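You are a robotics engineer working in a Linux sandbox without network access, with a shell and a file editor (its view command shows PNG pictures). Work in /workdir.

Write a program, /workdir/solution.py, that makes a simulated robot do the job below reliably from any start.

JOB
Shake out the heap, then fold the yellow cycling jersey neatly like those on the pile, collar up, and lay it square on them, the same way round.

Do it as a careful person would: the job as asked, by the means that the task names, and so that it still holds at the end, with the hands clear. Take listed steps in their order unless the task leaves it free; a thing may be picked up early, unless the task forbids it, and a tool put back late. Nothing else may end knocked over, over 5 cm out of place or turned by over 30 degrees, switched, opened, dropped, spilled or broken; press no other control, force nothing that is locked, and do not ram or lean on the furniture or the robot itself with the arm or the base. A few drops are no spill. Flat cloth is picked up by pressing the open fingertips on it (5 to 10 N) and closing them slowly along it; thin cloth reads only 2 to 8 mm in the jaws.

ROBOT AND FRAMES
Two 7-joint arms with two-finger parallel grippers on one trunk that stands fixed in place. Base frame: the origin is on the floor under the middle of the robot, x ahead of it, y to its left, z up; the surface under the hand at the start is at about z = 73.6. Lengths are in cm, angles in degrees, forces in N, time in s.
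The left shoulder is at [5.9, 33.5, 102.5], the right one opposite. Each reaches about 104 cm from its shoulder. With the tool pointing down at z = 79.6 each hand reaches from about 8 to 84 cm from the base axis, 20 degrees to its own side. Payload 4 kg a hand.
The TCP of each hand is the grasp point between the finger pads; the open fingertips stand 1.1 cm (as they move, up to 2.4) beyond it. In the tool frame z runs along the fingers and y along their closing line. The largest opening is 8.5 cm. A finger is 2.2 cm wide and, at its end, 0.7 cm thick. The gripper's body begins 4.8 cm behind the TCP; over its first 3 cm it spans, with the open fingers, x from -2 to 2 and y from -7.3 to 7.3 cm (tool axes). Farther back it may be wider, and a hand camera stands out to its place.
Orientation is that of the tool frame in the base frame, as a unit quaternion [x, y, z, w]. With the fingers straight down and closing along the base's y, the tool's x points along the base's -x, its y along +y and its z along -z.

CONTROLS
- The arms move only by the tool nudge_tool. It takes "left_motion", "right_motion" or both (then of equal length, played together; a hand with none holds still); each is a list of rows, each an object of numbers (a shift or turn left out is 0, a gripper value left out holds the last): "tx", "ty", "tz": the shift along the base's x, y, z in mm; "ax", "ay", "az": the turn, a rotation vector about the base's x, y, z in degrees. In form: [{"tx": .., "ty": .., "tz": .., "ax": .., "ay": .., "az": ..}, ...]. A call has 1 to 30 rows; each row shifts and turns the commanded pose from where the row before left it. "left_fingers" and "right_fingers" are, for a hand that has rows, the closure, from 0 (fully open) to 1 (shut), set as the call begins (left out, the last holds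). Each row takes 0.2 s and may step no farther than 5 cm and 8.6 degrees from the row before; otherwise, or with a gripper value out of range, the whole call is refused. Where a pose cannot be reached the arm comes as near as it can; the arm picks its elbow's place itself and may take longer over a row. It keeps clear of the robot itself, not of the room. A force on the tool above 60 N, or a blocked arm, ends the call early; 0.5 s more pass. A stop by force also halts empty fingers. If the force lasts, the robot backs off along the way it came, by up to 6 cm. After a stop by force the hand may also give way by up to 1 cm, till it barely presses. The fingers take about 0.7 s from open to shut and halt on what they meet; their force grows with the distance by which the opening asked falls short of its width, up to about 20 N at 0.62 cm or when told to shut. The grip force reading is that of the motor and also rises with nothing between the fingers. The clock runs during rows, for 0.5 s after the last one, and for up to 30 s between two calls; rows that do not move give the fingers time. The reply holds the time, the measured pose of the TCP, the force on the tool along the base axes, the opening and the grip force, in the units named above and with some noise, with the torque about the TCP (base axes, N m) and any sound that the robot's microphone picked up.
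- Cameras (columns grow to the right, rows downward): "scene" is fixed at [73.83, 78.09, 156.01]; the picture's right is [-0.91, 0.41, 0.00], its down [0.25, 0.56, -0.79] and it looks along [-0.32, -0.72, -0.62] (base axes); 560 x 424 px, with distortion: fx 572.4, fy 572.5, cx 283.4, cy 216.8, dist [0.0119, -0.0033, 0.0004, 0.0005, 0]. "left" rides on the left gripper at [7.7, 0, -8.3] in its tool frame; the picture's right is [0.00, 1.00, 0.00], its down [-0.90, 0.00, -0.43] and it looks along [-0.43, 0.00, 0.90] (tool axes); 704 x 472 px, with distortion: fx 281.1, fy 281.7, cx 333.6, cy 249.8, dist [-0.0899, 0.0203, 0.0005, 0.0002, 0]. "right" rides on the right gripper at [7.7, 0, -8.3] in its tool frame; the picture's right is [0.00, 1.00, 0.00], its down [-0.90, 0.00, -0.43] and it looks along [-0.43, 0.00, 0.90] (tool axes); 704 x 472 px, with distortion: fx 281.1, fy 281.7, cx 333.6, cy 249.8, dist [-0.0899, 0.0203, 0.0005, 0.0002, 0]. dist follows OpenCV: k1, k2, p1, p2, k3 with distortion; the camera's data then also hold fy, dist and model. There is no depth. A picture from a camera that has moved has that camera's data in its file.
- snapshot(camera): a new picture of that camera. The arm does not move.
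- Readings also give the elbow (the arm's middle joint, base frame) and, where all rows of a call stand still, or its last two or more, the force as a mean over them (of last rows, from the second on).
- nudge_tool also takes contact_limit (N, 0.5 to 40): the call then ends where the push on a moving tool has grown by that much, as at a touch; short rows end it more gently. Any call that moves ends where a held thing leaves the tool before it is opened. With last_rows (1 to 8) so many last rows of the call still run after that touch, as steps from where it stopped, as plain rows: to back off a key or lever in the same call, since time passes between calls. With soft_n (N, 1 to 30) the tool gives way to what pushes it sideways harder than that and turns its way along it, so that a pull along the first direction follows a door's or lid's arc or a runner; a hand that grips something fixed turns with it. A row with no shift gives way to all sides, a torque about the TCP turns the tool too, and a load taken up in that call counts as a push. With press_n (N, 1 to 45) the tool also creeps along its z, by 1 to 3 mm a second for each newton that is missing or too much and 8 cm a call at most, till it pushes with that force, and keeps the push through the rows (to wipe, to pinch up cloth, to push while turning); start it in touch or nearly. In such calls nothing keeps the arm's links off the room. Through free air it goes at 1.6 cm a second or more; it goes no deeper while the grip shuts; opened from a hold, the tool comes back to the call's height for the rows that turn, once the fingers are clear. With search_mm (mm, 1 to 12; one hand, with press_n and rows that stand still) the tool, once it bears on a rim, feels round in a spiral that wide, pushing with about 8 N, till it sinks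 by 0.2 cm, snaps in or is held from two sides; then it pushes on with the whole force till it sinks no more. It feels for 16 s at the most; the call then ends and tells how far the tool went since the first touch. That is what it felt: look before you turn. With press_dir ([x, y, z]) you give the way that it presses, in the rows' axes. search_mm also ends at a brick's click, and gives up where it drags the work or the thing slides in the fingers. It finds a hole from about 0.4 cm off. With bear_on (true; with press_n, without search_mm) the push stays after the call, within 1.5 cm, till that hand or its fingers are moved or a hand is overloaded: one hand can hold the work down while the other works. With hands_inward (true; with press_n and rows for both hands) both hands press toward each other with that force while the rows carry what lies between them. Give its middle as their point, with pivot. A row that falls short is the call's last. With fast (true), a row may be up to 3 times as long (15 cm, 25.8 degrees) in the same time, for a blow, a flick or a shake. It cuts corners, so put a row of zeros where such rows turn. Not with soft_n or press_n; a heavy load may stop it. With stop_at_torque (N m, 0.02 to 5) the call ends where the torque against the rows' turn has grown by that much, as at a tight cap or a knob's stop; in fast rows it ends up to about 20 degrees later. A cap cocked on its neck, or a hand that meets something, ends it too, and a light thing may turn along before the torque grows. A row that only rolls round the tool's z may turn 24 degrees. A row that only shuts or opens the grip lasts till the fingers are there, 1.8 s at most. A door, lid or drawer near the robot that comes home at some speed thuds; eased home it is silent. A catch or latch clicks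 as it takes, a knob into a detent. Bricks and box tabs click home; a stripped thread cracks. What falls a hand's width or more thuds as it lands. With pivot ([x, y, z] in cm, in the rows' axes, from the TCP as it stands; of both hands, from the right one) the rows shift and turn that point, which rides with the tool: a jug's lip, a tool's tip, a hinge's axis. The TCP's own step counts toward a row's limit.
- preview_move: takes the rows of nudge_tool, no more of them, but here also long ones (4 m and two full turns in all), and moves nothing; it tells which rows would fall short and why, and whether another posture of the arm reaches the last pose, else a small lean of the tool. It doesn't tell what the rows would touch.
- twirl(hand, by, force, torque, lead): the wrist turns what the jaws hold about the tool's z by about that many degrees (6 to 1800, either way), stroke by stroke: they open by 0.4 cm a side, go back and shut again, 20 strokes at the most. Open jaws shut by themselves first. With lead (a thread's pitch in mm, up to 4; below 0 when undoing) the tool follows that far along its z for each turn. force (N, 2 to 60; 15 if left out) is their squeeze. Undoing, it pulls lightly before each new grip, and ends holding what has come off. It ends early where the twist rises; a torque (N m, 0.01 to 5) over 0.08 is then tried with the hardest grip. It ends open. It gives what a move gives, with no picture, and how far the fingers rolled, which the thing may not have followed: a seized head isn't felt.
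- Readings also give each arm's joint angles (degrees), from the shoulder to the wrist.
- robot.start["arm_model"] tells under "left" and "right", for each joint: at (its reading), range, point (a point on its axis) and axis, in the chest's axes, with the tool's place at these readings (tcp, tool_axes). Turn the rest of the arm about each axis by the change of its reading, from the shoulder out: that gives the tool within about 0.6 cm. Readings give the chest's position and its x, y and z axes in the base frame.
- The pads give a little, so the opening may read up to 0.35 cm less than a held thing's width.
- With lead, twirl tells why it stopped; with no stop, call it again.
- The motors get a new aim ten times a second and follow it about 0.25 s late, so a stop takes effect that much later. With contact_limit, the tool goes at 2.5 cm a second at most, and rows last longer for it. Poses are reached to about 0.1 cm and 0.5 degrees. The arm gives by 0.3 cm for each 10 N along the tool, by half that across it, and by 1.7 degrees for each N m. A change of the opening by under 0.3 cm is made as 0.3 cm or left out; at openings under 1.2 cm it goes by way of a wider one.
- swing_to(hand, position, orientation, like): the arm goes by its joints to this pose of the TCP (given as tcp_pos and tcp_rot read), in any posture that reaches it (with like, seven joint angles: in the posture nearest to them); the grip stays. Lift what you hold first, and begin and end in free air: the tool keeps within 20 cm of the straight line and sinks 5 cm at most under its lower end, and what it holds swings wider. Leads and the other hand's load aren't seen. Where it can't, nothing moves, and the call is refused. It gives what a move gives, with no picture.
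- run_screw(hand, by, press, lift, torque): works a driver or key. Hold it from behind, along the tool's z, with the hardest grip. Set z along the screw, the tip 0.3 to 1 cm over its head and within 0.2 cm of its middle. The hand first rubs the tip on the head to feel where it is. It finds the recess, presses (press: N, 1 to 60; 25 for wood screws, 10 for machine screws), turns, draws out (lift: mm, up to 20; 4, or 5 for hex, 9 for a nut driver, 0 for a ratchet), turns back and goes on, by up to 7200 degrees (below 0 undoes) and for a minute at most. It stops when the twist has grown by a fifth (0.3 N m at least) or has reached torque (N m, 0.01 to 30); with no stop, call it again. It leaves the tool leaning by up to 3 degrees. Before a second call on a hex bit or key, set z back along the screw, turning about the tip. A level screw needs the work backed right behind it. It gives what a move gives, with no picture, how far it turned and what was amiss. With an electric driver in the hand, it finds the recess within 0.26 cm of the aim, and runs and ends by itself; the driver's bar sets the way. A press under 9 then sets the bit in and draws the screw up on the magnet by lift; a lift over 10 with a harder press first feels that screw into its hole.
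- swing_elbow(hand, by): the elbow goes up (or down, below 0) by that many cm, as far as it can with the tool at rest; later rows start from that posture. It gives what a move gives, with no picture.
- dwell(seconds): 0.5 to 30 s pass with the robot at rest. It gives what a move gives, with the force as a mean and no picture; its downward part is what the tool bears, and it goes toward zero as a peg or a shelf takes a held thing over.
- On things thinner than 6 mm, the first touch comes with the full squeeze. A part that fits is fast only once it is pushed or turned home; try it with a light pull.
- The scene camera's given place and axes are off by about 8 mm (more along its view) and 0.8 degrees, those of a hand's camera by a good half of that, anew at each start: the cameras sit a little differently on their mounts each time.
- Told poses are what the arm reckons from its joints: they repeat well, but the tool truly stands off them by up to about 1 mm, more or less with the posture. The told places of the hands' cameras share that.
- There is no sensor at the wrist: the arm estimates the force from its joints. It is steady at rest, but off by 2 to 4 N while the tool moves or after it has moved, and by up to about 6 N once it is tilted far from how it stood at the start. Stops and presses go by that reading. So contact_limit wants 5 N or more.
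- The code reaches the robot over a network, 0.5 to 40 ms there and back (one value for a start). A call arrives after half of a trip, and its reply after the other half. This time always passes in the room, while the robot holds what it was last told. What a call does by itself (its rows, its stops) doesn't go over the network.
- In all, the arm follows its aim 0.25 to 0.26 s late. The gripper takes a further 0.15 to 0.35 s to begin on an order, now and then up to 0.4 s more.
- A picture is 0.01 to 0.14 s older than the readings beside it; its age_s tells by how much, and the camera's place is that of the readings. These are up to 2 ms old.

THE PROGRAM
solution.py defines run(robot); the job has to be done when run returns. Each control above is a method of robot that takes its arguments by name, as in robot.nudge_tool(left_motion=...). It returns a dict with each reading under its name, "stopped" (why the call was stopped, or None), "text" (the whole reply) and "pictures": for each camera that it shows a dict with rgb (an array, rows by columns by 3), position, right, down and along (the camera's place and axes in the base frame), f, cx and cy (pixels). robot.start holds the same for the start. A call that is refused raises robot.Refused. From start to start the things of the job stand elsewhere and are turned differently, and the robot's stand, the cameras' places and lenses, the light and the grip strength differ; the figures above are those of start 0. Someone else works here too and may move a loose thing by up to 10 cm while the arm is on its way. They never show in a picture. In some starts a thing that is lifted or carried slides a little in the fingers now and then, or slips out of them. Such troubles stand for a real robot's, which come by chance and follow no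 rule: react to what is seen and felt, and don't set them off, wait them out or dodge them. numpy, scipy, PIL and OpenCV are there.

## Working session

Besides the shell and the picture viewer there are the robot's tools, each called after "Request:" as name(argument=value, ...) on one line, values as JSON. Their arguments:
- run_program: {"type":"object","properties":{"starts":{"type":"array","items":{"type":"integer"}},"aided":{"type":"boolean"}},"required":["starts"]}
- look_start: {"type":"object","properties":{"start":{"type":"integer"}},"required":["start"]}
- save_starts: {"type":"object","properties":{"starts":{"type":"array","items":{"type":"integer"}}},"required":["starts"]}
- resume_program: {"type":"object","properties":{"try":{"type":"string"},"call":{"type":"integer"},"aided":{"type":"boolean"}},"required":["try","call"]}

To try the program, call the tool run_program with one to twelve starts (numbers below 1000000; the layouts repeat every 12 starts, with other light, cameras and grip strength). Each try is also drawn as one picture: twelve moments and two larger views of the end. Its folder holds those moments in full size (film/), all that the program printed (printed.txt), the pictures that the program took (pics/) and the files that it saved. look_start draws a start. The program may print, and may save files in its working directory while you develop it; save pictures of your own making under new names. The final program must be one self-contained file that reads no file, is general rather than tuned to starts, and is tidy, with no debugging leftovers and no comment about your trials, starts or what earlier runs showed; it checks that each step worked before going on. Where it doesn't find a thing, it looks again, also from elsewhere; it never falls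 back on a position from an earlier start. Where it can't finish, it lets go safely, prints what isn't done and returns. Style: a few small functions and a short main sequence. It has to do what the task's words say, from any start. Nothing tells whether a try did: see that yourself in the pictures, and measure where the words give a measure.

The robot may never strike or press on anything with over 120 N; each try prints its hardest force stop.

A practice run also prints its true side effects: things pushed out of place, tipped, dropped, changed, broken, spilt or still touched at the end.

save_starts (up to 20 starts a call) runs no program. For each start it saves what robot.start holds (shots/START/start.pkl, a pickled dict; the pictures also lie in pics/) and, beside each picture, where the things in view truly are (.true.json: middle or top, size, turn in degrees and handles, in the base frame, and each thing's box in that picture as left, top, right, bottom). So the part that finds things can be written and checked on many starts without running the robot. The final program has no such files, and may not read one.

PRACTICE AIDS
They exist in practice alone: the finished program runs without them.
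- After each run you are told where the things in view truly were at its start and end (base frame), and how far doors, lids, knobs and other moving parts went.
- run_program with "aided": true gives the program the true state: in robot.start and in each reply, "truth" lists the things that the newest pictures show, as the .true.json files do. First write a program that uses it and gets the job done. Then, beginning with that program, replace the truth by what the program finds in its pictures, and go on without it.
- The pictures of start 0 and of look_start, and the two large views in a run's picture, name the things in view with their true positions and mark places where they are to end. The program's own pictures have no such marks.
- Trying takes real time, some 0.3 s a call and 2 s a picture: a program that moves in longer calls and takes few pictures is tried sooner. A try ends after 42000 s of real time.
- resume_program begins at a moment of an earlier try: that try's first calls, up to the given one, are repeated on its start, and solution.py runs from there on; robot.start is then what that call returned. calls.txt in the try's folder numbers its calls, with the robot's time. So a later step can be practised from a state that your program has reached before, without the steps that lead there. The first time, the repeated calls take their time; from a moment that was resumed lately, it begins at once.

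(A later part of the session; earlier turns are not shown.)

```bash
cd /workdir; python3 -c "
import json,pickle, numpy as np
for s in range(20):
    seen={}
    for c in ['scene','left','right']:
        for t in json.load(open(f'shots/{s}/pics/000_{c}.true.json'))['things']:
            t.pop('box',0); seen[json.dumps(t)]=t
    d=pickle.load(open(f'shots/{s}/start.pkl','rb'))
    p=d['pictures']['left']
    print(s,p['f'],p['cx'],p['cy'],p['dist'],np.round(p['position']-d['left_tcp_pos'],2),p['along'])
    for t in seen.values(): print('    ',[v for k,v in t.items() if k in ('centre','size','yaw','own_corners','neck')] , t['name'] if 'jersey' not in t['name'] else '')
"
```

```text
0 281.1 333.6 249.8 [-0.0899  0.0203  0.0005  0.0002  0.    ] [-7.6   0.1   8.28] [ 4.303e-01  3.000e-04 -9.027e-01]
     [[53.4, 10.8, 77.1], [[54.0, 4.4, 73.7], [50.9, 10.6, 73.7], [57.4, 20.7, 73.7], [57.8, 12.1, 73.7]], [55.9, 11.8, 81.2]] 
     [[50.5, -21.5, 76.7], [21.5, 24.4, 2.1], -86.0] 
     [[51.4, -20.9, 74.6], [21.5, 24.4, 2.1], -89.0] 
1 281.1 333.6 249.8 [-0.0899  0.0203  0.0005  0.0002  0.    ] [-7.59  0.11  8.31] [ 0.4312 -0.0011 -0.9023]
     [[60.5, 2.0, 77.5], [[65.4, -2.2, 74.2], [58.9, 0.1, 74.2], [56.5, 11.9, 74.2], [62.8, 5.9, 74.1]], [61.7, 4.4, 81.6]] 
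     [[49.8, -29.1, 77.1], [21.5, 24.4, 2.1], -90.0] 
     [[50.7, -29.0, 75.0], [21.5, 24.4, 2.1], -92.0] 
2 281.1 333.6 249.8 [-0.0899  0.0203  0.0005  0.0002  0.    ] [-7.6   0.1   8.27] [ 4.290e-01 -2.000e-04 -9.033e-01]
     [[65.1, -15.5, 77.4], [[67.7, -21.4, 74.1], [62.8, -16.5, 74.1], [65.7, -4.9, 74.1], [68.8, -12.9, 74.0]], [67.2, -13.8, 81.6]] 
     [[62.6, -40.8, 77.1], [21.5, 24.4, 2.1], -95.0] 
     [[63.5, -40.5, 75.0], [21.5, 24.4, 2.1], -98.0] 
3 281.1 333.6 249.8 [-0.0899  0.0203  0.0005  0.0002  0.    ] [-7.6   0.13  8.29] [ 0.4307 -0.0018 -0.9025]
     [[62.7, 18.5, 77.7], [[66.5, 13.2, 74.4], [60.7, 17.1, 74.4], [61.2, 29.0, 74.4], [65.9, 21.8, 74.3]], [64.4, 20.6, 81.8]] 
     [[48.0, -8.3, 77.3], [21.5, 24.4, 2.1], -94.0] 
     [[48.9, -8.3, 75.2], [21.5, 24.4, 2.1], -96.0] 
4 281.1 333.6 249.8 [-0.0899  0.0203  0.0005  0.0002  0.    ] [-7.63  0.13  8.27] [ 4.306e-01 -2.000e-04 -9.026e-01]
     [[58.0, 5.3, 76.9], [[62.9, 1.0, 73.5], [56.4, 3.4, 73.5], [54.3, 15.2, 73.5], [60.4, 9.2, 73.4]], [59.3, 7.7, 81.0]] 
     [[54.5, -20.7, 76.5], [21.5, 24.4, 2.1], -89.0] 
     [[55.4, -20.8, 74.4], [21.5, 24.4, 2.1], -91.0] 
5 281.1 333.6 249.8 [-0.0899  0.0203  0.0005  0.0002  0.    ] [-7.58  0.12  8.26] [ 4.292e-01 -2.000e-04 -9.032e-01]
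     [[53.8, 15.2, 78.2], [[58.3, 10.5, 74.8], [52.0, 13.5, 74.8], [50.9, 25.4, 74.8], [56.5, 18.8, 74.8]], [55.3, 17.5, 82.3]] 
     [[48.3, -15.5, 77.8], [21.5, 24.4, 2.1], -98.0] 
     [[49.3, -15.9, 75.7], [21.5, 24.4, 2.1], -100.0] 
6 281.1 333.6 249.8 [-0.0899  0.0203  0.0005  0.0002  0.    ] [-7.62  0.12  8.28] [ 4.326e-01 -4.000e-04 -9.016e-01]
     [[55.8, 7.5, 77.2], [[56.9, 1.1, 73.8], [53.4, 7.1, 73.8], [59.1, 17.7, 73.8], [60.1, 9.1, 73.8]], [58.3, 8.6, 81.3]] 
     [[54.1, -21.9, 76.8], [21.5, 24.4, 2.1], -107.0] 
     [[55.0, -22.4, 74.7], [21.5, 24.4, 2.1], -109.0] 
7 281.1 333.6 249.8 [-0.0899  0.0203  0.0005  0.0002  0.    ] [-7.61  0.09  8.26] [ 4.312e-01 -5.000e-04 -9.023e-01]
     [[55.6, -24.4, 78.4], [[59.9, -29.3, 75.0], [53.8, -26.1, 75.0], [53.2, -14.1, 75.0], [58.5, -20.9, 75.0]], [57.2, -22.2, 82.5]] 
     [[44.7, -49.1, 78.0], [21.5, 24.4, 2.1], -99.0] 
     [[45.7, -49.3, 75.9], [21.5, 24.4, 2.1], -102.0] 
8 281.1 333.6 249.8 [-0.0899  0.0203  0.0005  0.0002  0.    ] [-7.73  0.15  8.21] [ 0.4332 -0.0018 -0.9013]
     [[55.3, 1.6, 76.5], [[59.4, -3.4, 73.2], [53.4, 0.1, 73.2], [53.1, 12.0, 73.2], [58.2, 5.1, 73.1]], [56.8, 3.8, 80.6]] 
     [[43.0, -25.5, 76.1], [21.5, 24.4, 2.1], -94.0] 
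     [[44.0, -25.0, 74.0], [21.5, 24.4, 2.1], -97.0] 
9 281.1 333.6 249.8 [-0.0899  0.0203  0.0005  0.0002  0.    ] [-7.6   0.11  8.31] [ 4.328e-01 -2.000e-04 -9.015e-01]
     [[54.8, -1.1, 78.4], [[57.1, -7.2, 75.1], [52.5, -2.0, 75.1], [56.0, 9.4, 75.1], [58.7, 1.3, 75.0]], [57.0, 0.4, 82.5]] 
     [[46.4, -30.0, 78.0], [21.5, 24.4, 2.1], -101.0] 
     [[47.4, -30.4, 76.0], [21.5, 24.4, 2.1], -103.0] 
10 281.1 333.6 249.8 [-0.0899  0.0203  0.0005  0.0002  0.    ] [-7.59  0.11  8.29] [ 4.306e-01  4.000e-04 -9.026e-01]
     [[53.2, -7.3, 76.9], [[56.6, -12.8, 73.5], [51.1, -8.5, 73.5], [52.6, 3.3, 73.5], [56.7, -4.3, 73.5]], [55.1, -5.4, 81.0]] 
     [[42.4, -32.1, 76.5], [21.5, 24.4, 2.1], -99.0] 
     [[43.3, -32.5, 74.4], [21.5, 24.4, 2.1], -102.0] 
11 281.1 333.6 249.8 [-0.0899  0.0203  0.0005  0.0002  0.    ] [-7.58  0.11  8.29] [ 4.310e-01  2.000e-04 -9.023e-01]
     [[54.0, -13.8, 78.5], [[56.6, -19.7, 75.1], [51.8, -14.7, 75.1], [54.8, -3.2, 75.1], [57.8, -11.2, 75.1]], [56.2, -12.1, 82.6]] 
     [[46.3, -38.0, 78.1], [21.5, 24.4, 2.1], -94.0] 
     [[47.2, -37.7, 76.0], [21.5, 24.4, 2.1], -97.0] 
12 281.1 333.6 249.8 [-0.0899  0.0203  0.0005  0.0002  0.    ] [-7.61  0.13  8.28] [ 0.4298 -0.0033 -0.9029]
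     [[53.4, 10.8, 77.1], [[54.0, 4.3, 73.7], [50.9, 10.6, 73.7], [57.4, 20.7, 73.7], [57.8, 12.1, 73.7]], [55.9, 11.7, 81.2]] 
     [[50.5, -21.5, 76.7], [21.5, 24.4, 2.1], -86.0] 
     [[51.4, -20.9, 74.6], [21.5, 24.4, 2.1], -89.0] 
13 281.1 333.6 249.8 [-0.0899  0.0203  0.0005  0.0002  0.    ] [-7.6   0.12  8.29] [ 4.308e-01  7.000e-04 -9.025e-01]
     [[60.5, 2.0, 77.5], [[65.4, -2.2, 74.2], [58.9, 0.1, 74.2], [56.5, 11.9, 74.2], [62.8, 5.9, 74.1]], [61.7, 4.4, 81.6]] 
     [[49.8, -29.1, 77.1], [21.5, 24.4, 2.1], -90.0] 
     [[50.7, -29.0, 75.0], [21.5, 24.4, 2.1], -92.0] 
14 281.1 333.6 249.8 [-0.0899  0.0203  0.0005  0.0002  0.    ] [-7.63  0.11  8.28] [ 4.309e-01 -3.000e-04 -9.024e-01]
     [[65.1, -15.5, 77.4], [[67.7, -21.4, 74.1], [62.8, -16.5, 74.1], [65.7, -4.9, 74.1], [68.8, -12.9, 74.0]], [67.2, -13.8, 81.6]] 
     [[62.6, -40.8, 77.1], [21.5, 24.4, 2.1], -95.0] 
15 281.1 333.6 249.8 [-0.0899  0.0203  0.0005  0.0002  0.    ] [-7.6   0.12  8.27] [ 0.4311  0.001  -0.9023]
     [[62.7, 18.5, 77.7], [[66.5, 13.2, 74.4], [60.7, 17.1, 74.4], [61.2, 29.0, 74.4], [65.9, 21.8, 74.3]], [64.4, 20.6, 81.8]] 
     [[48.0, -8.3, 77.3], [21.5, 24.4, 2.1], -94.0] 
     [[48.9, -8.3, 75.2], [21.5, 24.4, 2.1], -96.0] 
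16 281.1 333.6 249.8 [-0.0899  0.0203  0.0005  0.0002  0.    ] [-7.59  0.1   8.28] [ 4.308e-01 -7.000e-04 -9.025e-01]
     [[58.0, 5.3, 76.9], [[62.9, 1.0, 73.5], [56.4, 3.4, 73.5], [54.3, 15.2, 73.5], [60.4, 9.2, 73.4]], [59.3, 7.7, 81.0]] 
     [[54.5, -20.7, 76.5], [21.5, 24.4, 2.1], -89.0] 
     [[55.4, -20.8, 74.4], [21.5, 24.4, 2.1], -91.0] 
17 281.1 333.6 249.8 [-0.0899  0.0203  0.0005  0.0002  0.    ] [-7.63  0.1   8.26] [ 4.319e-01  1.000e-04 -9.019e-01]
     [[53.8, 15.2, 78.2], [[58.3, 10.5, 74.8], [52.0, 13.5, 74.8], [50.9, 25.4, 74.8], [56.5, 18.8, 74.8]], [55.3, 17.5, 82.3]] 
     [[48.3, -15.5, 77.8], [21.5, 24.4, 2.1], -98.0] 
     [[49.3, -15.9, 75.7], [21.5, 24.4, 2.1], -100.0] 
18 281.1 333.6 249.8 [-0.0899  0.0203  0.0005  0.0002  0.    ] [-7.58  0.09  8.29] [ 4.303e-01 -6.000e-04 -9.027e-01]
     [[55.8, 7.5, 77.2], [[56.9, 1.1, 73.8], [53.4, 7.1, 73.8], [59.1, 17.7, 73.8], [60.1, 9.1, 73.8]], [58.3, 8.6, 81.3]] 
     [[54.1, -21.9, 76.8], [21.5, 24.4, 2.1], -107.0] 
     [[55.0, -22.4, 74.7], [21.5, 24.4, 2.1], -109.0] 
19 281.1 333.6 249.8 [-0.0899  0.0203  0.0005  0.0002  0.    ] [-7.61  0.12  8.28] [ 4.299e-01  8.000e-04 -9.029e-01]
     [[55.6, -24.4, 78.4], [[59.9, -29.3, 75.0], [53.8, -26.1, 75.0], [53.2, -14.1, 75.0], [58.5, -20.9, 75.0]], [57.2, -22.2, 82.5]] 
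     [[44.7, -49.1, 78.0], [21.5, 24.4, 2.1], -99.0] 
     [[45.7, -49.3, 75.9], [21.5, 24.4, 2.1], -102.0] 
```

Request:
look_start(start=2)

```text
time_s: 0.0
left_tcp_pos: [53.95, 6.42, 109.29]
left_tcp_rot: [0.0, 1.0, 0.0, 0.0]
left_ft_force: [0.0, 0.0, 0.0]
left_ft_torque: [0.0, 0.0, 0.0]
left_gripper_width: 8.53
left_finger_force: 0.0
left_joint angles: [20.0, 35.5, -20.6, 50.3, 11.8, 95.9, 144.2]
left_elbow: [29.0, 25.19, 136.89]
right_tcp_pos: [48.62, -39.65, 103.11]
right_tcp_rot: [-0.001, 1.0, 0.0, 0.001]
right_ft_force: [0.0, 0.0, 0.0]
right_ft_torque: [0.0, 0.0, 0.0]
right_gripper_width: 8.53
right_finger_force: 0.0
right_joint angles: [36.2, 28.8, 71.1, 89.6, -27.5, 81.3, -143.1]
right_elbow: [23.4, -21.49, 139.1]
chest position: [-0.01, 0.0, 102.48]
chest axes: [[1.0, 0.0, 0.0], [0.0, 1.0, 0.0], [0.0, 0.0, 1.0]]
pictures: runs/002_start2/pics/000_scene.png, runs/002_start2/pics/000_right.png, runs/002_start2/pics/000_left.png
```

```bash
mkdir -p /workdir/dev && cd /workdir/dev && cat > cam.py <<'EOF'
import numpy as np, cv2
def project(pic, P):
    P=np.asarray(P,float)-pic['position']
    z=P@pic['along']; z=np.where(z>1e-3,z,np.nan)
    x=P@pic['right']/z; y=P@pic['down']/z
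    k1,k2,p1,p2,k3=pic['dist']; r2=x*x+y*y
    g=1+r2*(k1+r2*(k2+r2*k3))
    return np.stack([pic['f']*(x*g+2*p1*x*y+p2*(r2+2*x*x))+pic['cx'], pic['fy']*(y*g+p1*(r2+2*y*y)+2*p2*x*y)+pic['cy']],-1)
def ortho(pic,z,x=(10,110),y=(-70,100),res=0.2,img=None):
    xs=np.arange(x[1],x[0],-res); ys=np.arange(y[1],y[0],-res)
    X,Y=np.meshgrid(xs,ys,indexing='ij')
    uv=np.nan_to_num(project(pic,np.stack([X,Y,np.full_like(X,z)],-1)),nan=-9).astype(np.float32)
    return cv2.remap(np.asarray(pic['rgb']) if img is None else img,uv[...,0],uv[...,1],cv2.INTER_LINEAR)
def grid(im,x,y,res):
    im=im.copy()
    for gx in range(int(np.ceil(x[0]/10))*10,int(x[1])+1,10):
        r=int((x[1]-gx)/res); im[max(0,r):r+1,::4]=(0,255,255); cv2.putText(im,str(gx),(2,r-2),0,0.4,(255,255,255),1)
    for gy in range(int(np.ceil(y[0]/10))*10,int(y[1])+1,10):
        c=int((y[1]-gy)/res); im[::4,max(0,c):c+1]=(0,255,255); cv2.putText(im,str(gy),(c+2,12),0,0.4,(255,255,255),1)
    return im
EOF
python3 -c "
from cam import *
import pickle
rows=[]
for s,z in ((2,73.9),(3,74.1),(7,74.8)):
    d=pickle.load(open(f'../shots/{s}/start.pkl','rb'))
    rows.append(np.hstack([grid(ortho(d['pictures'][c],z,(10,120),(-80,120),0.25),(10,120),(-80,120),0.25) for c in ('left','right')]))
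cv2.imwrite('../tmp/a.png',np.vstack(rows)[:,:,::-1])
"
```

```text
(no output)
```

View /workdir/tmp/a.png

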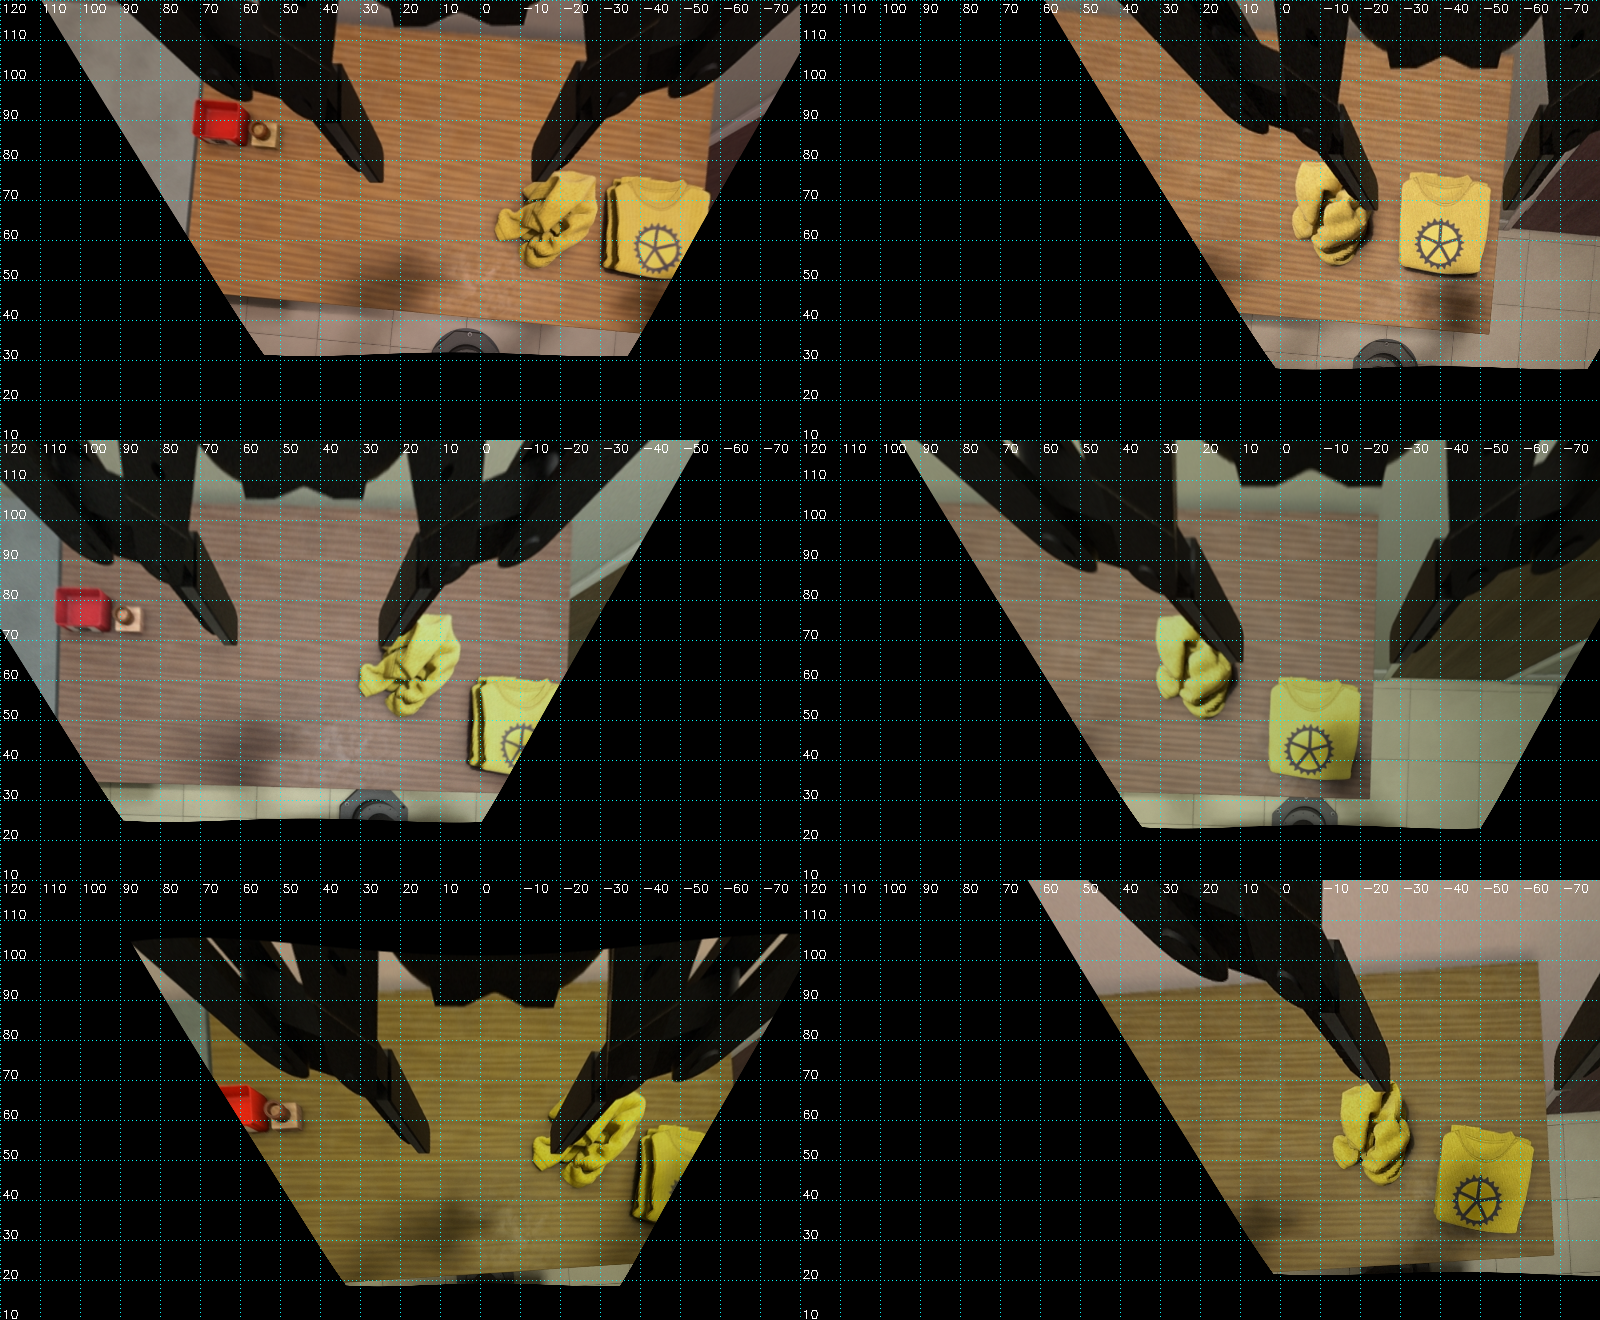

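```bash
cd /workdir/dev && cat > base.py <<'EOF'
import numpy as np, cv2, time, pickle
from scipy.spatial.transform import Rotation as Rot
HANDS=('left','right')
SIDE={'left':1.0,'right':-1.0}
OTHER={'left':'right','right':'left'}
def unit(v):
    v=np.asarray(v,float); return v/max(np.linalg.norm(v),1e-9)
def frame(z,x):
    z=unit(z); x=unit(np.asarray(x,float)-z*np.dot(z,x))
    return Rot.from_matrix(np.column_stack([x,np.cross(z,x),z]))
def tool(yaw=0.0,lean=0.0,toward=None):
    toward=yaw if toward is None else toward
    a,b=np.radians([yaw,toward])
    return Rot.from_rotvec(np.radians(lean)*np.array([np.sin(b),-np.cos(b),0]))*frame([0,0,-1],[np.cos(a),np.sin(a),0])
class Rig:
    def __init__(s,robot):
        s.robot=robot; s.last=robot.start; s.t0=time.time(); s.n=0
    def pos(s,h): return np.array(s.last[h+'_tcp_pos'],float)
    def rot(s,h): return Rot.from_quat(s.last[h+'_tcp_rot'])
    def call(s,name,**kw):
        r=getattr(s.robot,name)(**kw); s.last={**s.last,**r}
        print(f"[{time.time()-s.t0:.0f}s t={r.get('time_s')}] {name}",r.get('stopped'),*[f"\n      {h}: {s.last[h+'_tcp_pos']} w={s.last[h+'_gripper_width']} F={s.last[h+'_ft_force']} q={s.last[h+'_joint angles']}" for h in HANDS if h+'_motion' in kw or kw.get('hand')==h], list(r.get('pictures') or []))
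        return r
    def cloth(s):
        t=s.last.get('truth'); t=t['things'] if isinstance(t,dict) else t
        for x in t or []:
            if 'cycling' in x['name']: return x
    def snap(s,cam,tag=''):
        r=s.robot.snapshot(camera=cam); s.last={**s.last,**r}
        s.n+=1; pickle.dump(dict(s.last),open(f'snap{s.n:03d}_{cam}_{tag}.pkl','wb'))
        print(f'[{time.time()-s.t0:.0f}s] snap',s.n,cam,tag,s.cloth())
        return r['pictures'][cam]
    def rows(s,goals,step=4.8,turn=8.0):
        d={h:(np.asarray(p,float)-s.pos(h),np.zeros(3) if R is None else (R*s.rot(h).inv()).as_rotvec(degrees=True)) for h,(p,R) in goals.items()}
        n=int(max(1,*[np.ceil(max(np.linalg.norm(a)/step,np.linalg.norm(b)/turn)) for a,b in d.values()]))
        return {h:[row(a/n,b/n)]*n for h,(a,b) in d.items()}
    def play(s,rows,**kw):
        n=len(next(iter(rows.values())))
        for i in range(0,n,30):
            r=s.call('nudge_tool',**{h+'_motion':v[i:i+30] for h,v in rows.items()},**kw)
            if r['stopped']: break
        return r
    def move(s,goals,step=4.8,turn=8.0,**kw): return s.play(s.rows(goals,step,turn),**kw)
    def grip(s,vals,n=1,**kw): return s.play({h:[row()]*n for h in vals},**{h+'_fingers':v for h,v in vals.items()},**kw)
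    def swing(s,h,p,R,like=None):
        kw={} if like is None else dict(like=[float(v) for v in like])
        return s.call('swing_to',hand=h,position=[float(v) for v in p],orientation=[float(v) for v in R.as_quat()],**kw)
def row(t=(0,0,0),a=(0,0,0)):
    return dict(zip(('tx','ty','tz','ax','ay','az'),[float(v) for v in (*(10*np.asarray(t,float)),*a)]))
EOF
cat > e1.py <<'EOF'
def run(robot):
    g=Rig(robot)
    c=g.cloth(); print(c)
    for h in HANDS:
        g.swing(h,[48,10+SIDE[h]*20,115],tool(0,15),like=[0,20,0,80,0,70,0])
    g.move({h:([48,10+SIDE[h]*12,128],tool(0,15)) for h in HANDS})
    for h in HANDS: g.snap(h,'look')
    p=np.array(c['own_corners'][2])
    g.move({'left':([p[0],p[1],90],tool(0)),'right':([35,-30,110],tool(60,60))})
    r=g.move({'left':([p[0],p[1],78],tool(0))})
    r=g.move({'left':([p[0],p[1],73],tool(0))},contact_limit=6); print(r['text'])
    g.snap('left','touch')
    r=g.grip({'left':1.0},n=6,press_n=7); print(r['text'])
    g.snap('left','shut')
    g.move({'left':([p[0],p[1],100],tool(0))})
    g.move({'left':([58,20,150],tool(0,70))})
    g.move({'right':([35,-25,110],tool(60,100))})
    g.snap('right','hang'); g.snap('scene','hang')
    r=g.play({'left':[row((0,0,-10)),row((0,0,10))]*3},fast=True)
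    g.call('dwell',seconds=1)
    g.snap('right','hang'); g.snap('scene','hang'); g.snap('left','hang')
EOF
cat base.py e1.py > ../solution.py
```

```text
(no output)
```

Request:
run_program(starts=[0], aided=true)

```text
start 0: the program ran to its end; ended at 48 s after 21 calls; force stops 0; side effects: jersey is still touched; picture: runs/003_start0/film.png
truly, at the start (base frame, cm): yellow cycling jersey middle [53.4, 10.8, 77.1], its own corners (two of the hem, then the upper outer ends) [[54.0, 4.4, 73.7], [50.9, 10.6, 73.7], [57.4, 20.7, 73.7], [57.8, 12.1, 73.7]], the middle of its top edge [55.9, 11.8, 81.2], 17% lying open; folded yellow jersey middle [50.5, -21.5, 76.7], turned -86.0 degrees; folded yellow jersey middle [51.4, -20.9, 74.6], turned -89.0 degrees
truly, at the end (base frame, cm): yellow cycling jersey middle [60.6, 20.0, 121.1], its own corners (two of the hem, then the upper outer ends) [[59.8, 18.7, 94.1], [60.5, 25.7, 111.4], [60.3, 20.2, 149.3], [63.6, 15.8, 101.6]], the middle of its top edge [55.6, 15.3, 128.4], 9% lying open; folded yellow jersey middle [50.5, -21.5, 76.7], turned -86.0 degrees; folded yellow jersey middle [51.4, -20.9, 74.6], turned -89.0 degrees
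 83.2, 'own_corners': [[54.0, 4.4, 73.7], [50.9, 10.6, 73.7], [57.6, 20.7, 73.8], [57.8, 12.1, 73.7]], 'lies_open': 0.17, 'neck': [56.8, 13.2, 78.8]}
[129s t=33.8] nudge_tool None 
      left: [57.4, 20.66, 99.61] w=0.4 F=[-1.3, 0.0, 0.0] q=[5.4, 33.0, -14.4, 71.5, 8.1, 76.4, -19.4] []
[152s t=36.6] nudge_tool None 
      left: [58.02, 20.01, 150.0] w=0.4 F=[0.1, 0.7, -2.9] q=[13.7, -0.4, -15.4, 59.7, 32.8, 58.1, -29.6] []
[209s t=43.0] nudge_tool None 
      right: [35.08, -25.35, 109.99] w=8.53 F=[2.6, -1.8, -2.1] q=[161.5, -113.0, -50.5, 144.9, 60.6, 117.4, -35.4] []
[210s] snap 5 right hang {'name': 'yellow cycling jersey', 'centre': [60.6, 19.9, 121.1], 'corners': [[52.2, 23.1, 107.2], [55.2, 12.8, 122.8], [65.7, 15.8, 101.5], [62.4, 28.6, 111.9]], 'top_z': 150.9, 'own_corners': [[60.3, 18.0, 94.2], [61.4, 28.2, 112.0], [60.3, 20.2, 149.2], [64.1, 15.2, 101.7]], 'lies_open': 0.09, 'neck': [55.9, 14.8, 128.3]}
[210s] snap 6 scene hang {'name': 'yellow cycling jersey', 'centre': [60.6, 19.9, 121.1], 'corners': [[52.2, 23.1, 107.2], [55.2, 12.8, 122.8], [65.7, 15.8, 101.5], [62.4, 28.6, 111.9]], 'top_z': 150.9, 'own_corners': [[60.3, 18.0, 94.3], [61.4, 28.2, 112.0], [60.3, 20.2, 149.2], [64.1, 15.2, 101.7]], 'lies_open': 0.09, 'neck': [56.0, 14.8, 128.3]}
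[247s t=46.9] nudge_tool None 
      left: [57.91, 20.04, 150.06] w=0.4 F=[0.1, 1.2, -2.6] q=[13.5, -0.4, -15.6, 59.4, 32.6, 58.4, -29.4] []
[261s t=48.4] dwell None []
[262s] snap 7 right hang {'name': 'yellow cycling jersey', 'centre': [60.6, 20.0, 121.1], 'corners': [[51.9, 22.9, 107.8], [54.6, 13.6, 122.8], [68.5, 22.7, 105.4], [65.2, 27.3, 108.8]], 'top_z': 151.0, 'own_corners': [[59.8, 18.7, 94.1], [60.5, 25.7, 111.4], [60.3, 20.2, 149.3], [63.6, 15.8, 101.6]], 'lies_open': 0.09, 'neck': [55.6, 15.4, 128.4]}
[263s] snap 8 scene hang {'name': 'yellow cycling jersey', 'centre': [60.6, 20.0, 121.1], 'corners': [[51.9, 22.9, 107.8], [54.6, 13.6, 122.8], [68.5, 22.7, 105.4], [65.2, 27.3, 108.8]], 'top_z': 151.0, 'own_corners': [[59.8, 18.7, 94.1], [60.5, 25.7, 111.4], [60.3, 20.2, 149.3], [63.6, 15.8, 101.6]], 'lies_open': 0.09, 'neck': [55.6, 15.3, 128.4]}
[264s] snap 9 left hang {'name': 'yellow cycling jersey', 'centre': [60.6, 20.0, 121.1], 'corners': [[51.9, 22.9, 107.8], [54.6, 13.6, 122.8], [68.5, 22.7, 105.4], [65.2, 27.3, 108.8]], 'top_z': 151.0, 'own_corners': [[59.8, 18.7, 94.1], [60.5, 25.7, 111.4], [60.3, 20.2, 149.3], [63.6, 15.8, 101.6]], 'lies_open': 0.09, 'neck': [55.6, 15.3, 128.4]}
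```

```bash
cd /workdir; ls runs/003_start0 runs/003_start0/*/; cut -c1-250 runs/003_start0/printed.txt | head -80; cat runs/003_start0/calls.txt | cut -c1-150
```

```text
runs/003_start0:
calls.txt
film
film.png
pics
printed.txt
snap001_left_look.pkl
snap002_right_look.pkl
snap003_left_touch.pkl
snap004_left_shut.pkl
snap005_right_hang.pkl
snap006_scene_hang.pkl
snap007_right_hang.pkl
snap008_scene_hang.pkl
snap009_left_hang.pkl
solution.py

runs/003_start0/film/:
00_0s.png
01_8s.png
02_18s.png
03_23s.png
04_32s.png
05_37s.png
06_37s.png
07_43s.png
08_43s.png
09_48s.png
10_48s.png
11_48s.png

runs/003_start0/pics/:
000_left.json
000_left.png
000_right.json
000_right.png
000_scene.json
000_scene.png
006_left.json
006_left.png
007_right.json
007_right.png
012_left.json
012_left.png
015_left.json
015_left.png
021_right.json
021_right.png
022_scene.json
022_scene.png
026_right.json
026_right.png
027_scene.json
027_scene.png
028_left.json
028_left.png
{'name': 'yellow cycling jersey', 'centre': [53.4, 10.8, 77.1], 'corners': [[43.1, 16.9, 73.8], [56.0, 1.2, 79.5], [62.6, 7.9, 76.7], [55.1, 23.1, 74.1]], 'top_z': 83.8, 'own_corners': [[54.0, 4.4, 73.7], [50.9, 10.6, 73.7], [57.4, 20.7, 73.7], [57.8
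[4s t=8.5] swing_to None 
      left: [48.03, 30.01, 114.97] w=8.53 F=[-1.4, -1.0, -0.4] q=[-6.2, 4.1, -12.2, 85.3, 2.7, 75.7, -6.1] []
[9s t=17.9] swing_to None 
      right: [48.0, -9.96, 115.0] w=8.53 F=[0.6, -1.0, -1.2] q=[33.1, 13.4, -1.2, 73.8, 8.9, 80.5, -34.6] []
[10s t=19.4] nudge_tool None 
      left: [48.01, 21.91, 128.0] w=8.53 F=[-1.0, 0.2, 0.7] q=[5.8, 11.2, -17.1, 52.7, 8.8, 102.4, -19.1] 
      right: [47.99, -2.02, 128.09] w=8.53 F=[2.2, -1.1, -0.7] q=[41.8, 29.5, -1.2, 23.7, 11.8, 115.0, -36.7] []
[10s] snap 1 left look {'name': 'yellow cycling jersey', 'centre': [53.4, 10.8, 77.1], 'corners': [[43.1, 16.9, 73.8], [56.0, 1.2, 79.5], [62.6, 7.9, 76.7], [55.1, 23.1, 74.1]], 'top_z': 83.8, 'own_corners': [[54.0, 4.4, 73.7], [50.9, 10.6, 73.7], [5
[11s] snap 2 right look {'name': 'yellow cycling jersey', 'centre': [53.4, 10.8, 77.1], 'corners': [[43.1, 16.9, 73.8], [56.0, 1.2, 79.5], [62.6, 7.9, 76.7], [55.1, 23.1, 74.1]], 'top_z': 83.8, 'own_corners': [[54.0, 4.4, 73.7], [50.9, 10.6, 73.7], [
[13s t=23.1] nudge_tool None 
      left: [57.4, 20.91, 90.09] w=8.53 F=[-1.3, -2.2, 0.1] q=[5.3, 37.9, -13.6, 81.4, 9.6, 62.0, -20.9] 
      right: [35.02, -29.99, 109.88] w=8.53 F=[4.9, -0.4, -1.2] q=[69.4, -61.6, 59.3, 128.1, 7.9, 46.3, 49.3] []
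[17s t=24.4] nudge_tool None 
      left: [57.38, 20.57, 78.0] w=8.53 F=[-1.0, 0.6, 1.3] q=[6.1, 47.7, -12.5, 88.2, 13.2, 45.3, -24.0] []
[35s t=26.6] nudge_tool stopped in row 2 (left hand): the force on the tool changed by as much as was asked; the commanded pose now lies on the row's line, as far along as the tool got 
      left: [57.49, 20.67, 74.99] w=8.57 F=[-0.6, -0.6, 1.0] q=[6.1, 50.7, -11.9, 88.8, 13.5, 41.7, -23.9] []
time_s: 26.6
left_tcp_pos: [57.49, 20.67, 74.99]
left_tcp_rot: [1.0, 0.001, 0.002, 0.003]
left_ft_force: [-0.6, -0.6, 1.0]
left_ft_torque: [0.0, -0.05, -0.03]
left_gripper_width: 8.57
left_finger_force: 0.2
left_joint angles: [6.1, 50.7, -11.9, 88.8, 13.5, 41.7, -23.9]
left_elbow: [38.4, 30.08, 129.2]
right_tcp_pos: [34.98, -30.07, 109.87]
right_tcp_rot: [0.751, 0.432, 0.431, -0.252]
right_ft_force: [5.5, -0.5, -1.2]
right_ft_torque: [0.47, 0.5, 0.8]
right_gripper_width: 8.53
right_finger_force: 0.0
right_joint angles: [69.3, -61.6, 59.3, 128.0, 8.0, 46.4, 49.3]
right_elbow: [-6.21, -67.7, 122.91]
left joints allow a turn about the tool's z of: [240.0, -210.0]
chest position: [-0.01, 0.01, 102.46]
chest axes: [[1.0, 0.0, 0.0], [0.0, 1.0, 0.0], [0.0, 0.0, 1.0]]
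stopped in row 2 (left hand): the force on the tool changed by as much as was asked; the commanded pose now lies on the row's line, as far along as the tool got
[35s] snap 3 left touch {'name': 'yellow cycling jersey', 'centre': [53.4, 10.9, 76.9], 'corners': [[43.2, 16.9, 73.8], [55.0, 1.8, 78.9], [62.8, 8.0, 76.3], [56.0, 23.0, 74.1]], 'top_z': 83.6, 'own_corners': [[54.0, 4.4, 73.7], [50.9, 10.6, 73.7], [
[101s t=31.5] nudge_tool None 
      left: [57.46, 20.64, 76.33] w=0.44 F=[0.9, -0.9, 6.6] q=[5.9, 49.4, -12.3, 88.5, 13.0, 43.2, -23.4] []
time_s: 31.5
left_tcp_pos: [57.46, 20.64, 76.33]
left_tcp_rot: [1.0, 0.0, 0.001, 0.004]
left_ft_force: [0.9, -0.9, 6.6]
left_mean force: [0.66, -0.95, 6.95]
left_ft_torque: [0.1, 0.12, -0.01]
left_gripper_width: 0.44
left_finger_force: 19.7
left_joint angles: [5.9, 49.4, -12.3, 88.5, 13.0, 43.2, -23.4]
left_elbow: [37.8, 30.31, 130.0]
right_tcp_pos: [34.97, -30.07, 109.87]
right_tcp_rot: [0.751, 0.432, 0.431, -0.252]
right_ft_force: [4.4, -0.6, -1.5]
right_mean force: [4.5, -0.65, -1.54]
right_ft_torque: [0.53, 0.41, 0.67]
right_gripper_width: 8.53
right_finger_force: 0.0
right_joint angles: [69.3, -61.6, 59.3, 128.0, 8.0, 46.4, 49.3]
right_elbow: [-6.21, -67.7, 122.91]
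left joints allow a turn about the tool's z of: [240.0, -210.0]
chest position: [-0.02, 0.01, 102.46]
chest axes: [[1.0, 0.0, 0.0001], [0.0, 1.0, 0.0], [-0.0001, 0.0, 1.0]]
[103s] snap 4 left shut {'name': 'yellow cycling jersey', 'centre': [53.6, 11.4, 76.8], 'corners': [[43.2, 16.9, 73.8], [54.7, 2.3, 74.4], [63.1, 8.3, 76.3], [55.4, 23.2, 75.1]], 'top_z': 83.2, 'own_corners': [[54.0, 4.4, 73.7], [50.9, 10.6, 73.7], [
[129s t=33.8] nudge_tool None 
      left: [57.4, 20.66, 99.61] w=0.4 F=[-1.3, 0.0, 0.0] q=[5.4, 33.0, -14.4, 71.5, 8.1, 76.4, -19.4] []
[152s t=36.6] nudge_tool None 
      left: [58.02, 20.01, 150.0] w=0.4 F=[0.1, 0.7, -2.9] q=[13.7, -0.4, -15.4, 59.7, 32.8, 58.1, -29.6] []
[209s t=43.0] nudge_tool None 
      right: [35.08, -25.35, 109.99] w=8.53 F=[2.6, -1.8, -2.1] q=[161.5, -113.0, -50.5, 144.9, 60.6, 117.4, -35.4] []
[210s] snap 5 right hang {'name': 'yellow cycling jersey', 'centre': [60.6, 19.9, 121.1], 'corners': [[52.2, 23.1, 107.2], [55.2, 12.8, 122.8], [65.7, 15.8, 101.5], [62.4, 28.6, 111.9]], 'top_z': 150.9, 'own_corners': [[60.3, 18.0, 94.2], [61.4, 28.2
[210s] snap 6 scene hang {'name': 'yellow cycling jersey', 'centre': [60.6, 19.9, 121.1], 'corners': [[52.2, 23.1, 107.2], [55.2, 12.8, 122.8], [65.7, 15.8, 101.5], [62.4, 28.6, 111.9]], 'top_z': 150.9, 'own_corners': [[60.3, 18.0, 94.3], [61.4, 28.2
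[247s t=46.9] nudge_tool None 
      left: [57.91, 20.04, 150.06] w=0.4 F=[0.1, 1.2, -2.6] q=[13.5, -0.4, -15.6, 59.4, 32.6, 58.4, -29.4] []
[261s t=48.4] dwell None []
[262s] snap 7 right hang {'name': 'yellow cycling jersey', 'centre': [60.6, 20.0, 121.1], 'corners': [[51.9, 22.9, 107.8], [54.6, 13.6, 122.8], [68.5, 22.7, 105.4], [65.2, 27.3, 108.8]], 'top_z': 151.0, 'own_corners': [[59.8, 18.7, 94.1], [60.5, 25.7
[263s] snap 8 scene hang {'name': 'yellow cycling jersey', 'centre': [60.6, 20.0, 121.1], 'corners': [[51.9, 22.9, 107.8], [54.6, 13.6, 122.8], [68.5, 22.7, 105.4], [65.2, 27.3, 108.8]], 'top_z': 151.0, 'own_corners': [[59.8, 18.7, 94.1], [60.5, 25.7
[264s] snap 9 left hang {'name': 'yellow cycling jersey', 'centre': [60.6, 20.0, 121.1], 'corners': [[51.9, 22.9, 107.8], [54.6, 13.6, 122.8], [68.5, 22.7, 105.4], [65.2, 27.3, 108.8]], 'top_z': 151.0, 'own_corners': [[59.8, 18.7, 94.1], [60.5, 25.7,
1 8.5 s swing_to
2 17.9 s swing_to
3 19.4 s nudge_tool
4 19.4 s snapshot
5 19.4 s snapshot
6 23.1 s nudge_tool
7 24.4 s nudge_tool
8 26.6 s nudge_tool
9 26.6 s snapshot
10 31.5 s nudge_tool
11 31.6 s snapshot
12 33.8 s nudge_tool
13 36.6 s nudge_tool
14 43.0 s nudge_tool
15 43.0 s snapshot
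16 43.0 s snapshot
17 46.9 s nudge_tool
18 48.4 s dwell
19 48.4 s snapshot
20 48.4 s snapshot
21 48.4 s snapshot
```

View /workdir/runs/003_start0/film.png

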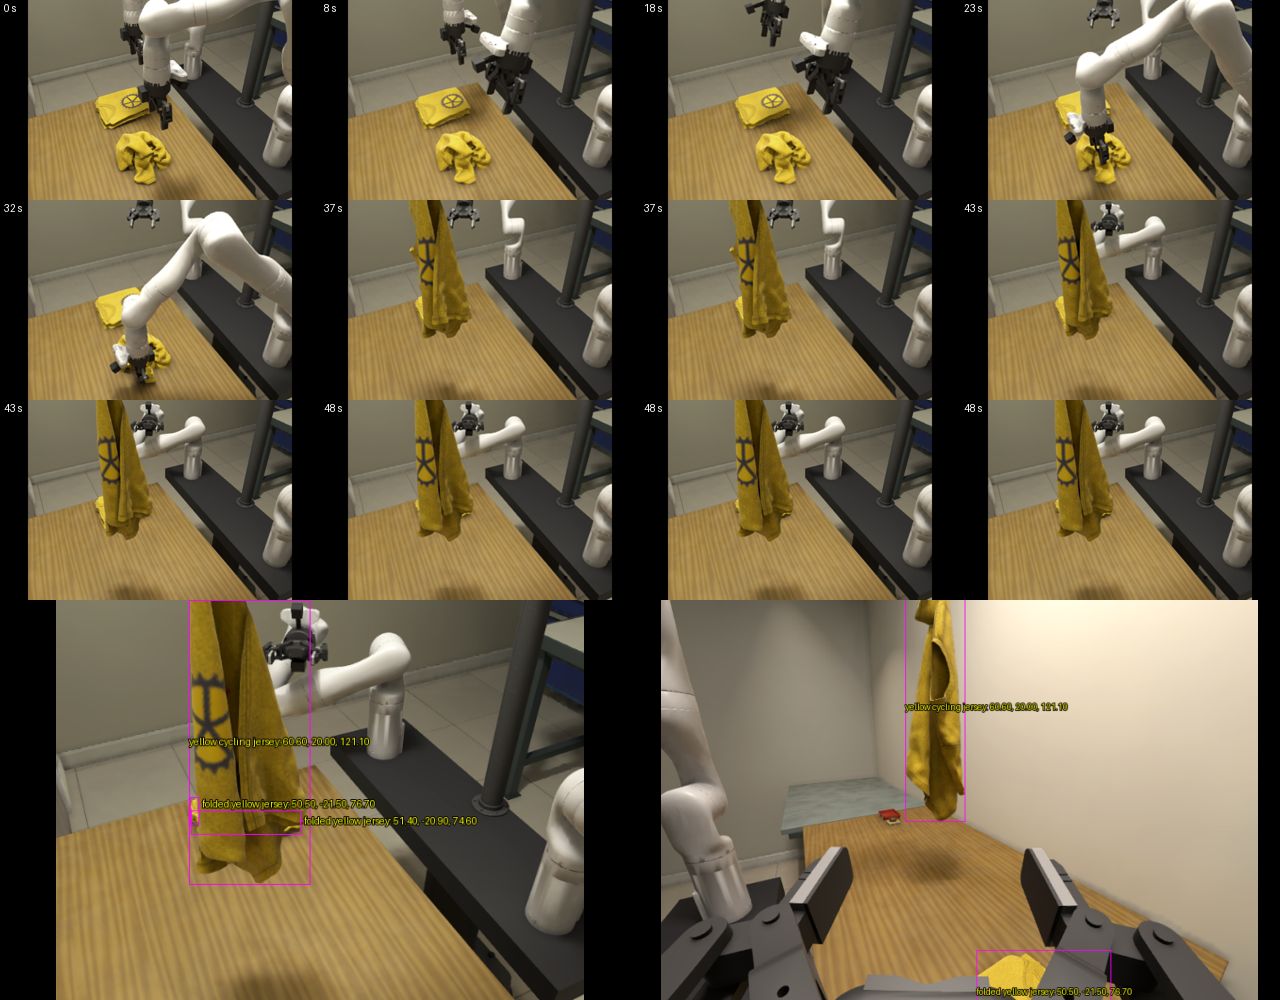

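```bash
cd /workdir/dev && which gcc g++ cc clang; python3 - <<'EOF'
import importlib
for m in ['numba','torch','mujoco','sklearn','matplotlib','skimage']:
    try: importlib.import_module(m); print(m,'ok')
    except Exception as e: print(m,'no')
EOF
cat > e2.py <<'EOF'
SH={h:np.array([5.9,33.5*SIDE[h],102.5]) for h in HANDS}
def tipext(w): return 2.4+5.7*(np.cos(np.arcsin(w/11.4-0.105))-0.9945)
def heading(h,p): return np.degrees(np.arctan2(p[1]-SH[h][1],p[0]-SH[h][0]))
def free(h,p,yaw=0,lim=67):
    p=np.array(p,float)
    for lean in range(0,91,3):
        R=tool(yaw,lean,heading(h,p))
        if np.linalg.norm(p-31*R.apply([0,0,1])-SH[h])<lim: break
    return p,R
def pinchpose(h,xy,zt,yaw,w):
    best=None
    for dy in range(-90,91,10):
        for lean in range(0,46,5):
            y=heading(h,xy)+(yaw+dy-heading(h,xy)+90)%180-90
            R=tool(y,lean); z=R.apply([0,0,1])
            p=np.array([xy[0],xy[1],zt])-z*tipext(w)+(R.apply([1.1,0,0]) if lean else 0)
            c=abs(dy)+lean+100*max(0,np.linalg.norm(p-31*z-SH[h])-69)
            if best is None or c<best[0]: best=(c,p,R,y)
    return best[1:]
def pinch(g,h,xy,zt,yaw,var,w=4.5):
    p,R,y=pinchpose(h,xy,zt,yaw,w)
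    g.move({h:(p+[0,0,9],R)},**{h+'_fingers':1-w/8.5})
    if var:
        g.move({h:(p+[0,0,0.5],R)},step=3)
        g.grip({h:1.0},n=1,press_n=7)
    else:
        d=p+[0,0,0.15]-g.pos(h)
        g.play({h:[row(d*f) for f in (.45,.35,.15,.05)]})
        g.grip({h:1.0},n=1)
    return y
def run(robot):
    g=Rig(robot)
    T=robot.start['truth']; T=T['things'] if isinstance(T,dict) else T
    pile=[t for t in T if 'folded' in t['name']]
    zt=min(t['foot_top_z'][0] for t in pile)+0.2; y0=pile[0]['centre'][1]+22
    var=g.pos('left')[2]>108
    print('variant',var)
    for _ in range(1):
        rows={}
        for h in HANDS:
            s=np.sign(g.last[h+'_joint angles'][6])*SIDE[h]
            rows[h]=[row((0,0,0),(0,0,s*22.5))]*8
        g.play(rows)
    c=g.cloth()
    p=np.array(c['own_corners'][2]); d=unit(p[:2]-c['centre'][:2])
    g.move({'right':free('right',[45,y0-20,110])})
    yl=pinch(g,'left',p[:2],zt,np.degrees(np.arctan2(d[1],d[0]))+90,var)
    g.move({'left':free('left',[p[0],p[1],105],yl)})
    g.move({'left':free('left',[55,y0+3,zt+62],0)})
    g.play({'left':[row((0,0,8)),row((0,0,-8))]*2},fast=True)
    g.move({'left':free('left',[55,y0+8,zt+55],0)})
    g.move({'left':free('left',[55,y0+62,zt+5],0),'right':([50,y0+10,zt+45],tool(0,20))})
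    g.snap('right','strip')
    c=g.cloth(); p=np.array(c['own_corners'][0])[:2]; d=unit(p-g.pos('left')[:2])
    yr=pinch(g,'right',p-2*d,zt,0,var)
    L=np.linalg.norm(g.pos('left')-g.pos('right')); print('L',L)
    yc=y0+28
    both=lambda x,z,L:{h:free(h,[x,yc+SIDE[h]*L/2,zt+z],0) for h in HANDS}
    g.move(both(66,45,L))
    g.play({h:[row((0,0,8)),row((0,0,-8))]*2 for h in HANDS},fast=True)
    g.snap('scene','diag')
    g.move(both(72,38,L))
    g.move(both(36,4,L))
    g.grip({'right':0.3})
    g.move({'right':(g.pos('right')+[0,-3,10],None)})
    g.move({'right':([45,yc-15,zt+48],tool(0,20))})
    g.snap('right','diag')
    c=g.cloth(); p=np.array(c['own_corners'][3])[:2]; d=unit(p-c['centre'][:2])
    a=np.degrees(np.arctan2(d[1],d[0]))
    yr=pinch(g,'right',p-2*d,zt,a+90,var)
    yaws={'left':0,'right':yr-90-a}; print(yaws)
    both=lambda x,z,L:{h:free(h,[x,yc+SIDE[h]*L/2,zt+z],yaws[h]) for h in HANDS}
    g.move(both(62,58,40))
    g.move(both(62,58,45))
    g.play({h:[row((0,0,8)),row((0,0,-8))]*2 for h in HANDS},fast=True)
    g.snap('scene','sleeves')
    g.move(both(82,46,45))
    g.move(both(38,4,45))
    g.grip({h:0.3 for h in HANDS})
    g.move({h:(g.pos(h)+[0,SIDE[h]*3,10],None) for h in HANDS})
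    g.move({h:([48,yc+SIDE[h]*14-6,zt+52],tool(0,22)) for h in HANDS})
    for h in HANDS: g.snap(h,'flat')
EOF
cat base.py e2.py > ../solution.py
```

```text
numba no
torch no
mujoco ok
sklearn no
matplotlib no
skimage no
which: no gcc in (/usr/local/sbin:/usr/local/bin:/usr/sbin:/usr/bin:/sbin:/bin)
which: no g++ in (/usr/local/sbin:/usr/local/bin:/usr/sbin:/usr/bin:/sbin:/bin)
which: no cc in (/usr/local/sbin:/usr/local/bin:/usr/sbin:/usr/bin:/sbin:/bin)
which: no clang in (/usr/local/sbin:/usr/local/bin:/usr/sbin:/usr/bin:/sbin:/bin)
```

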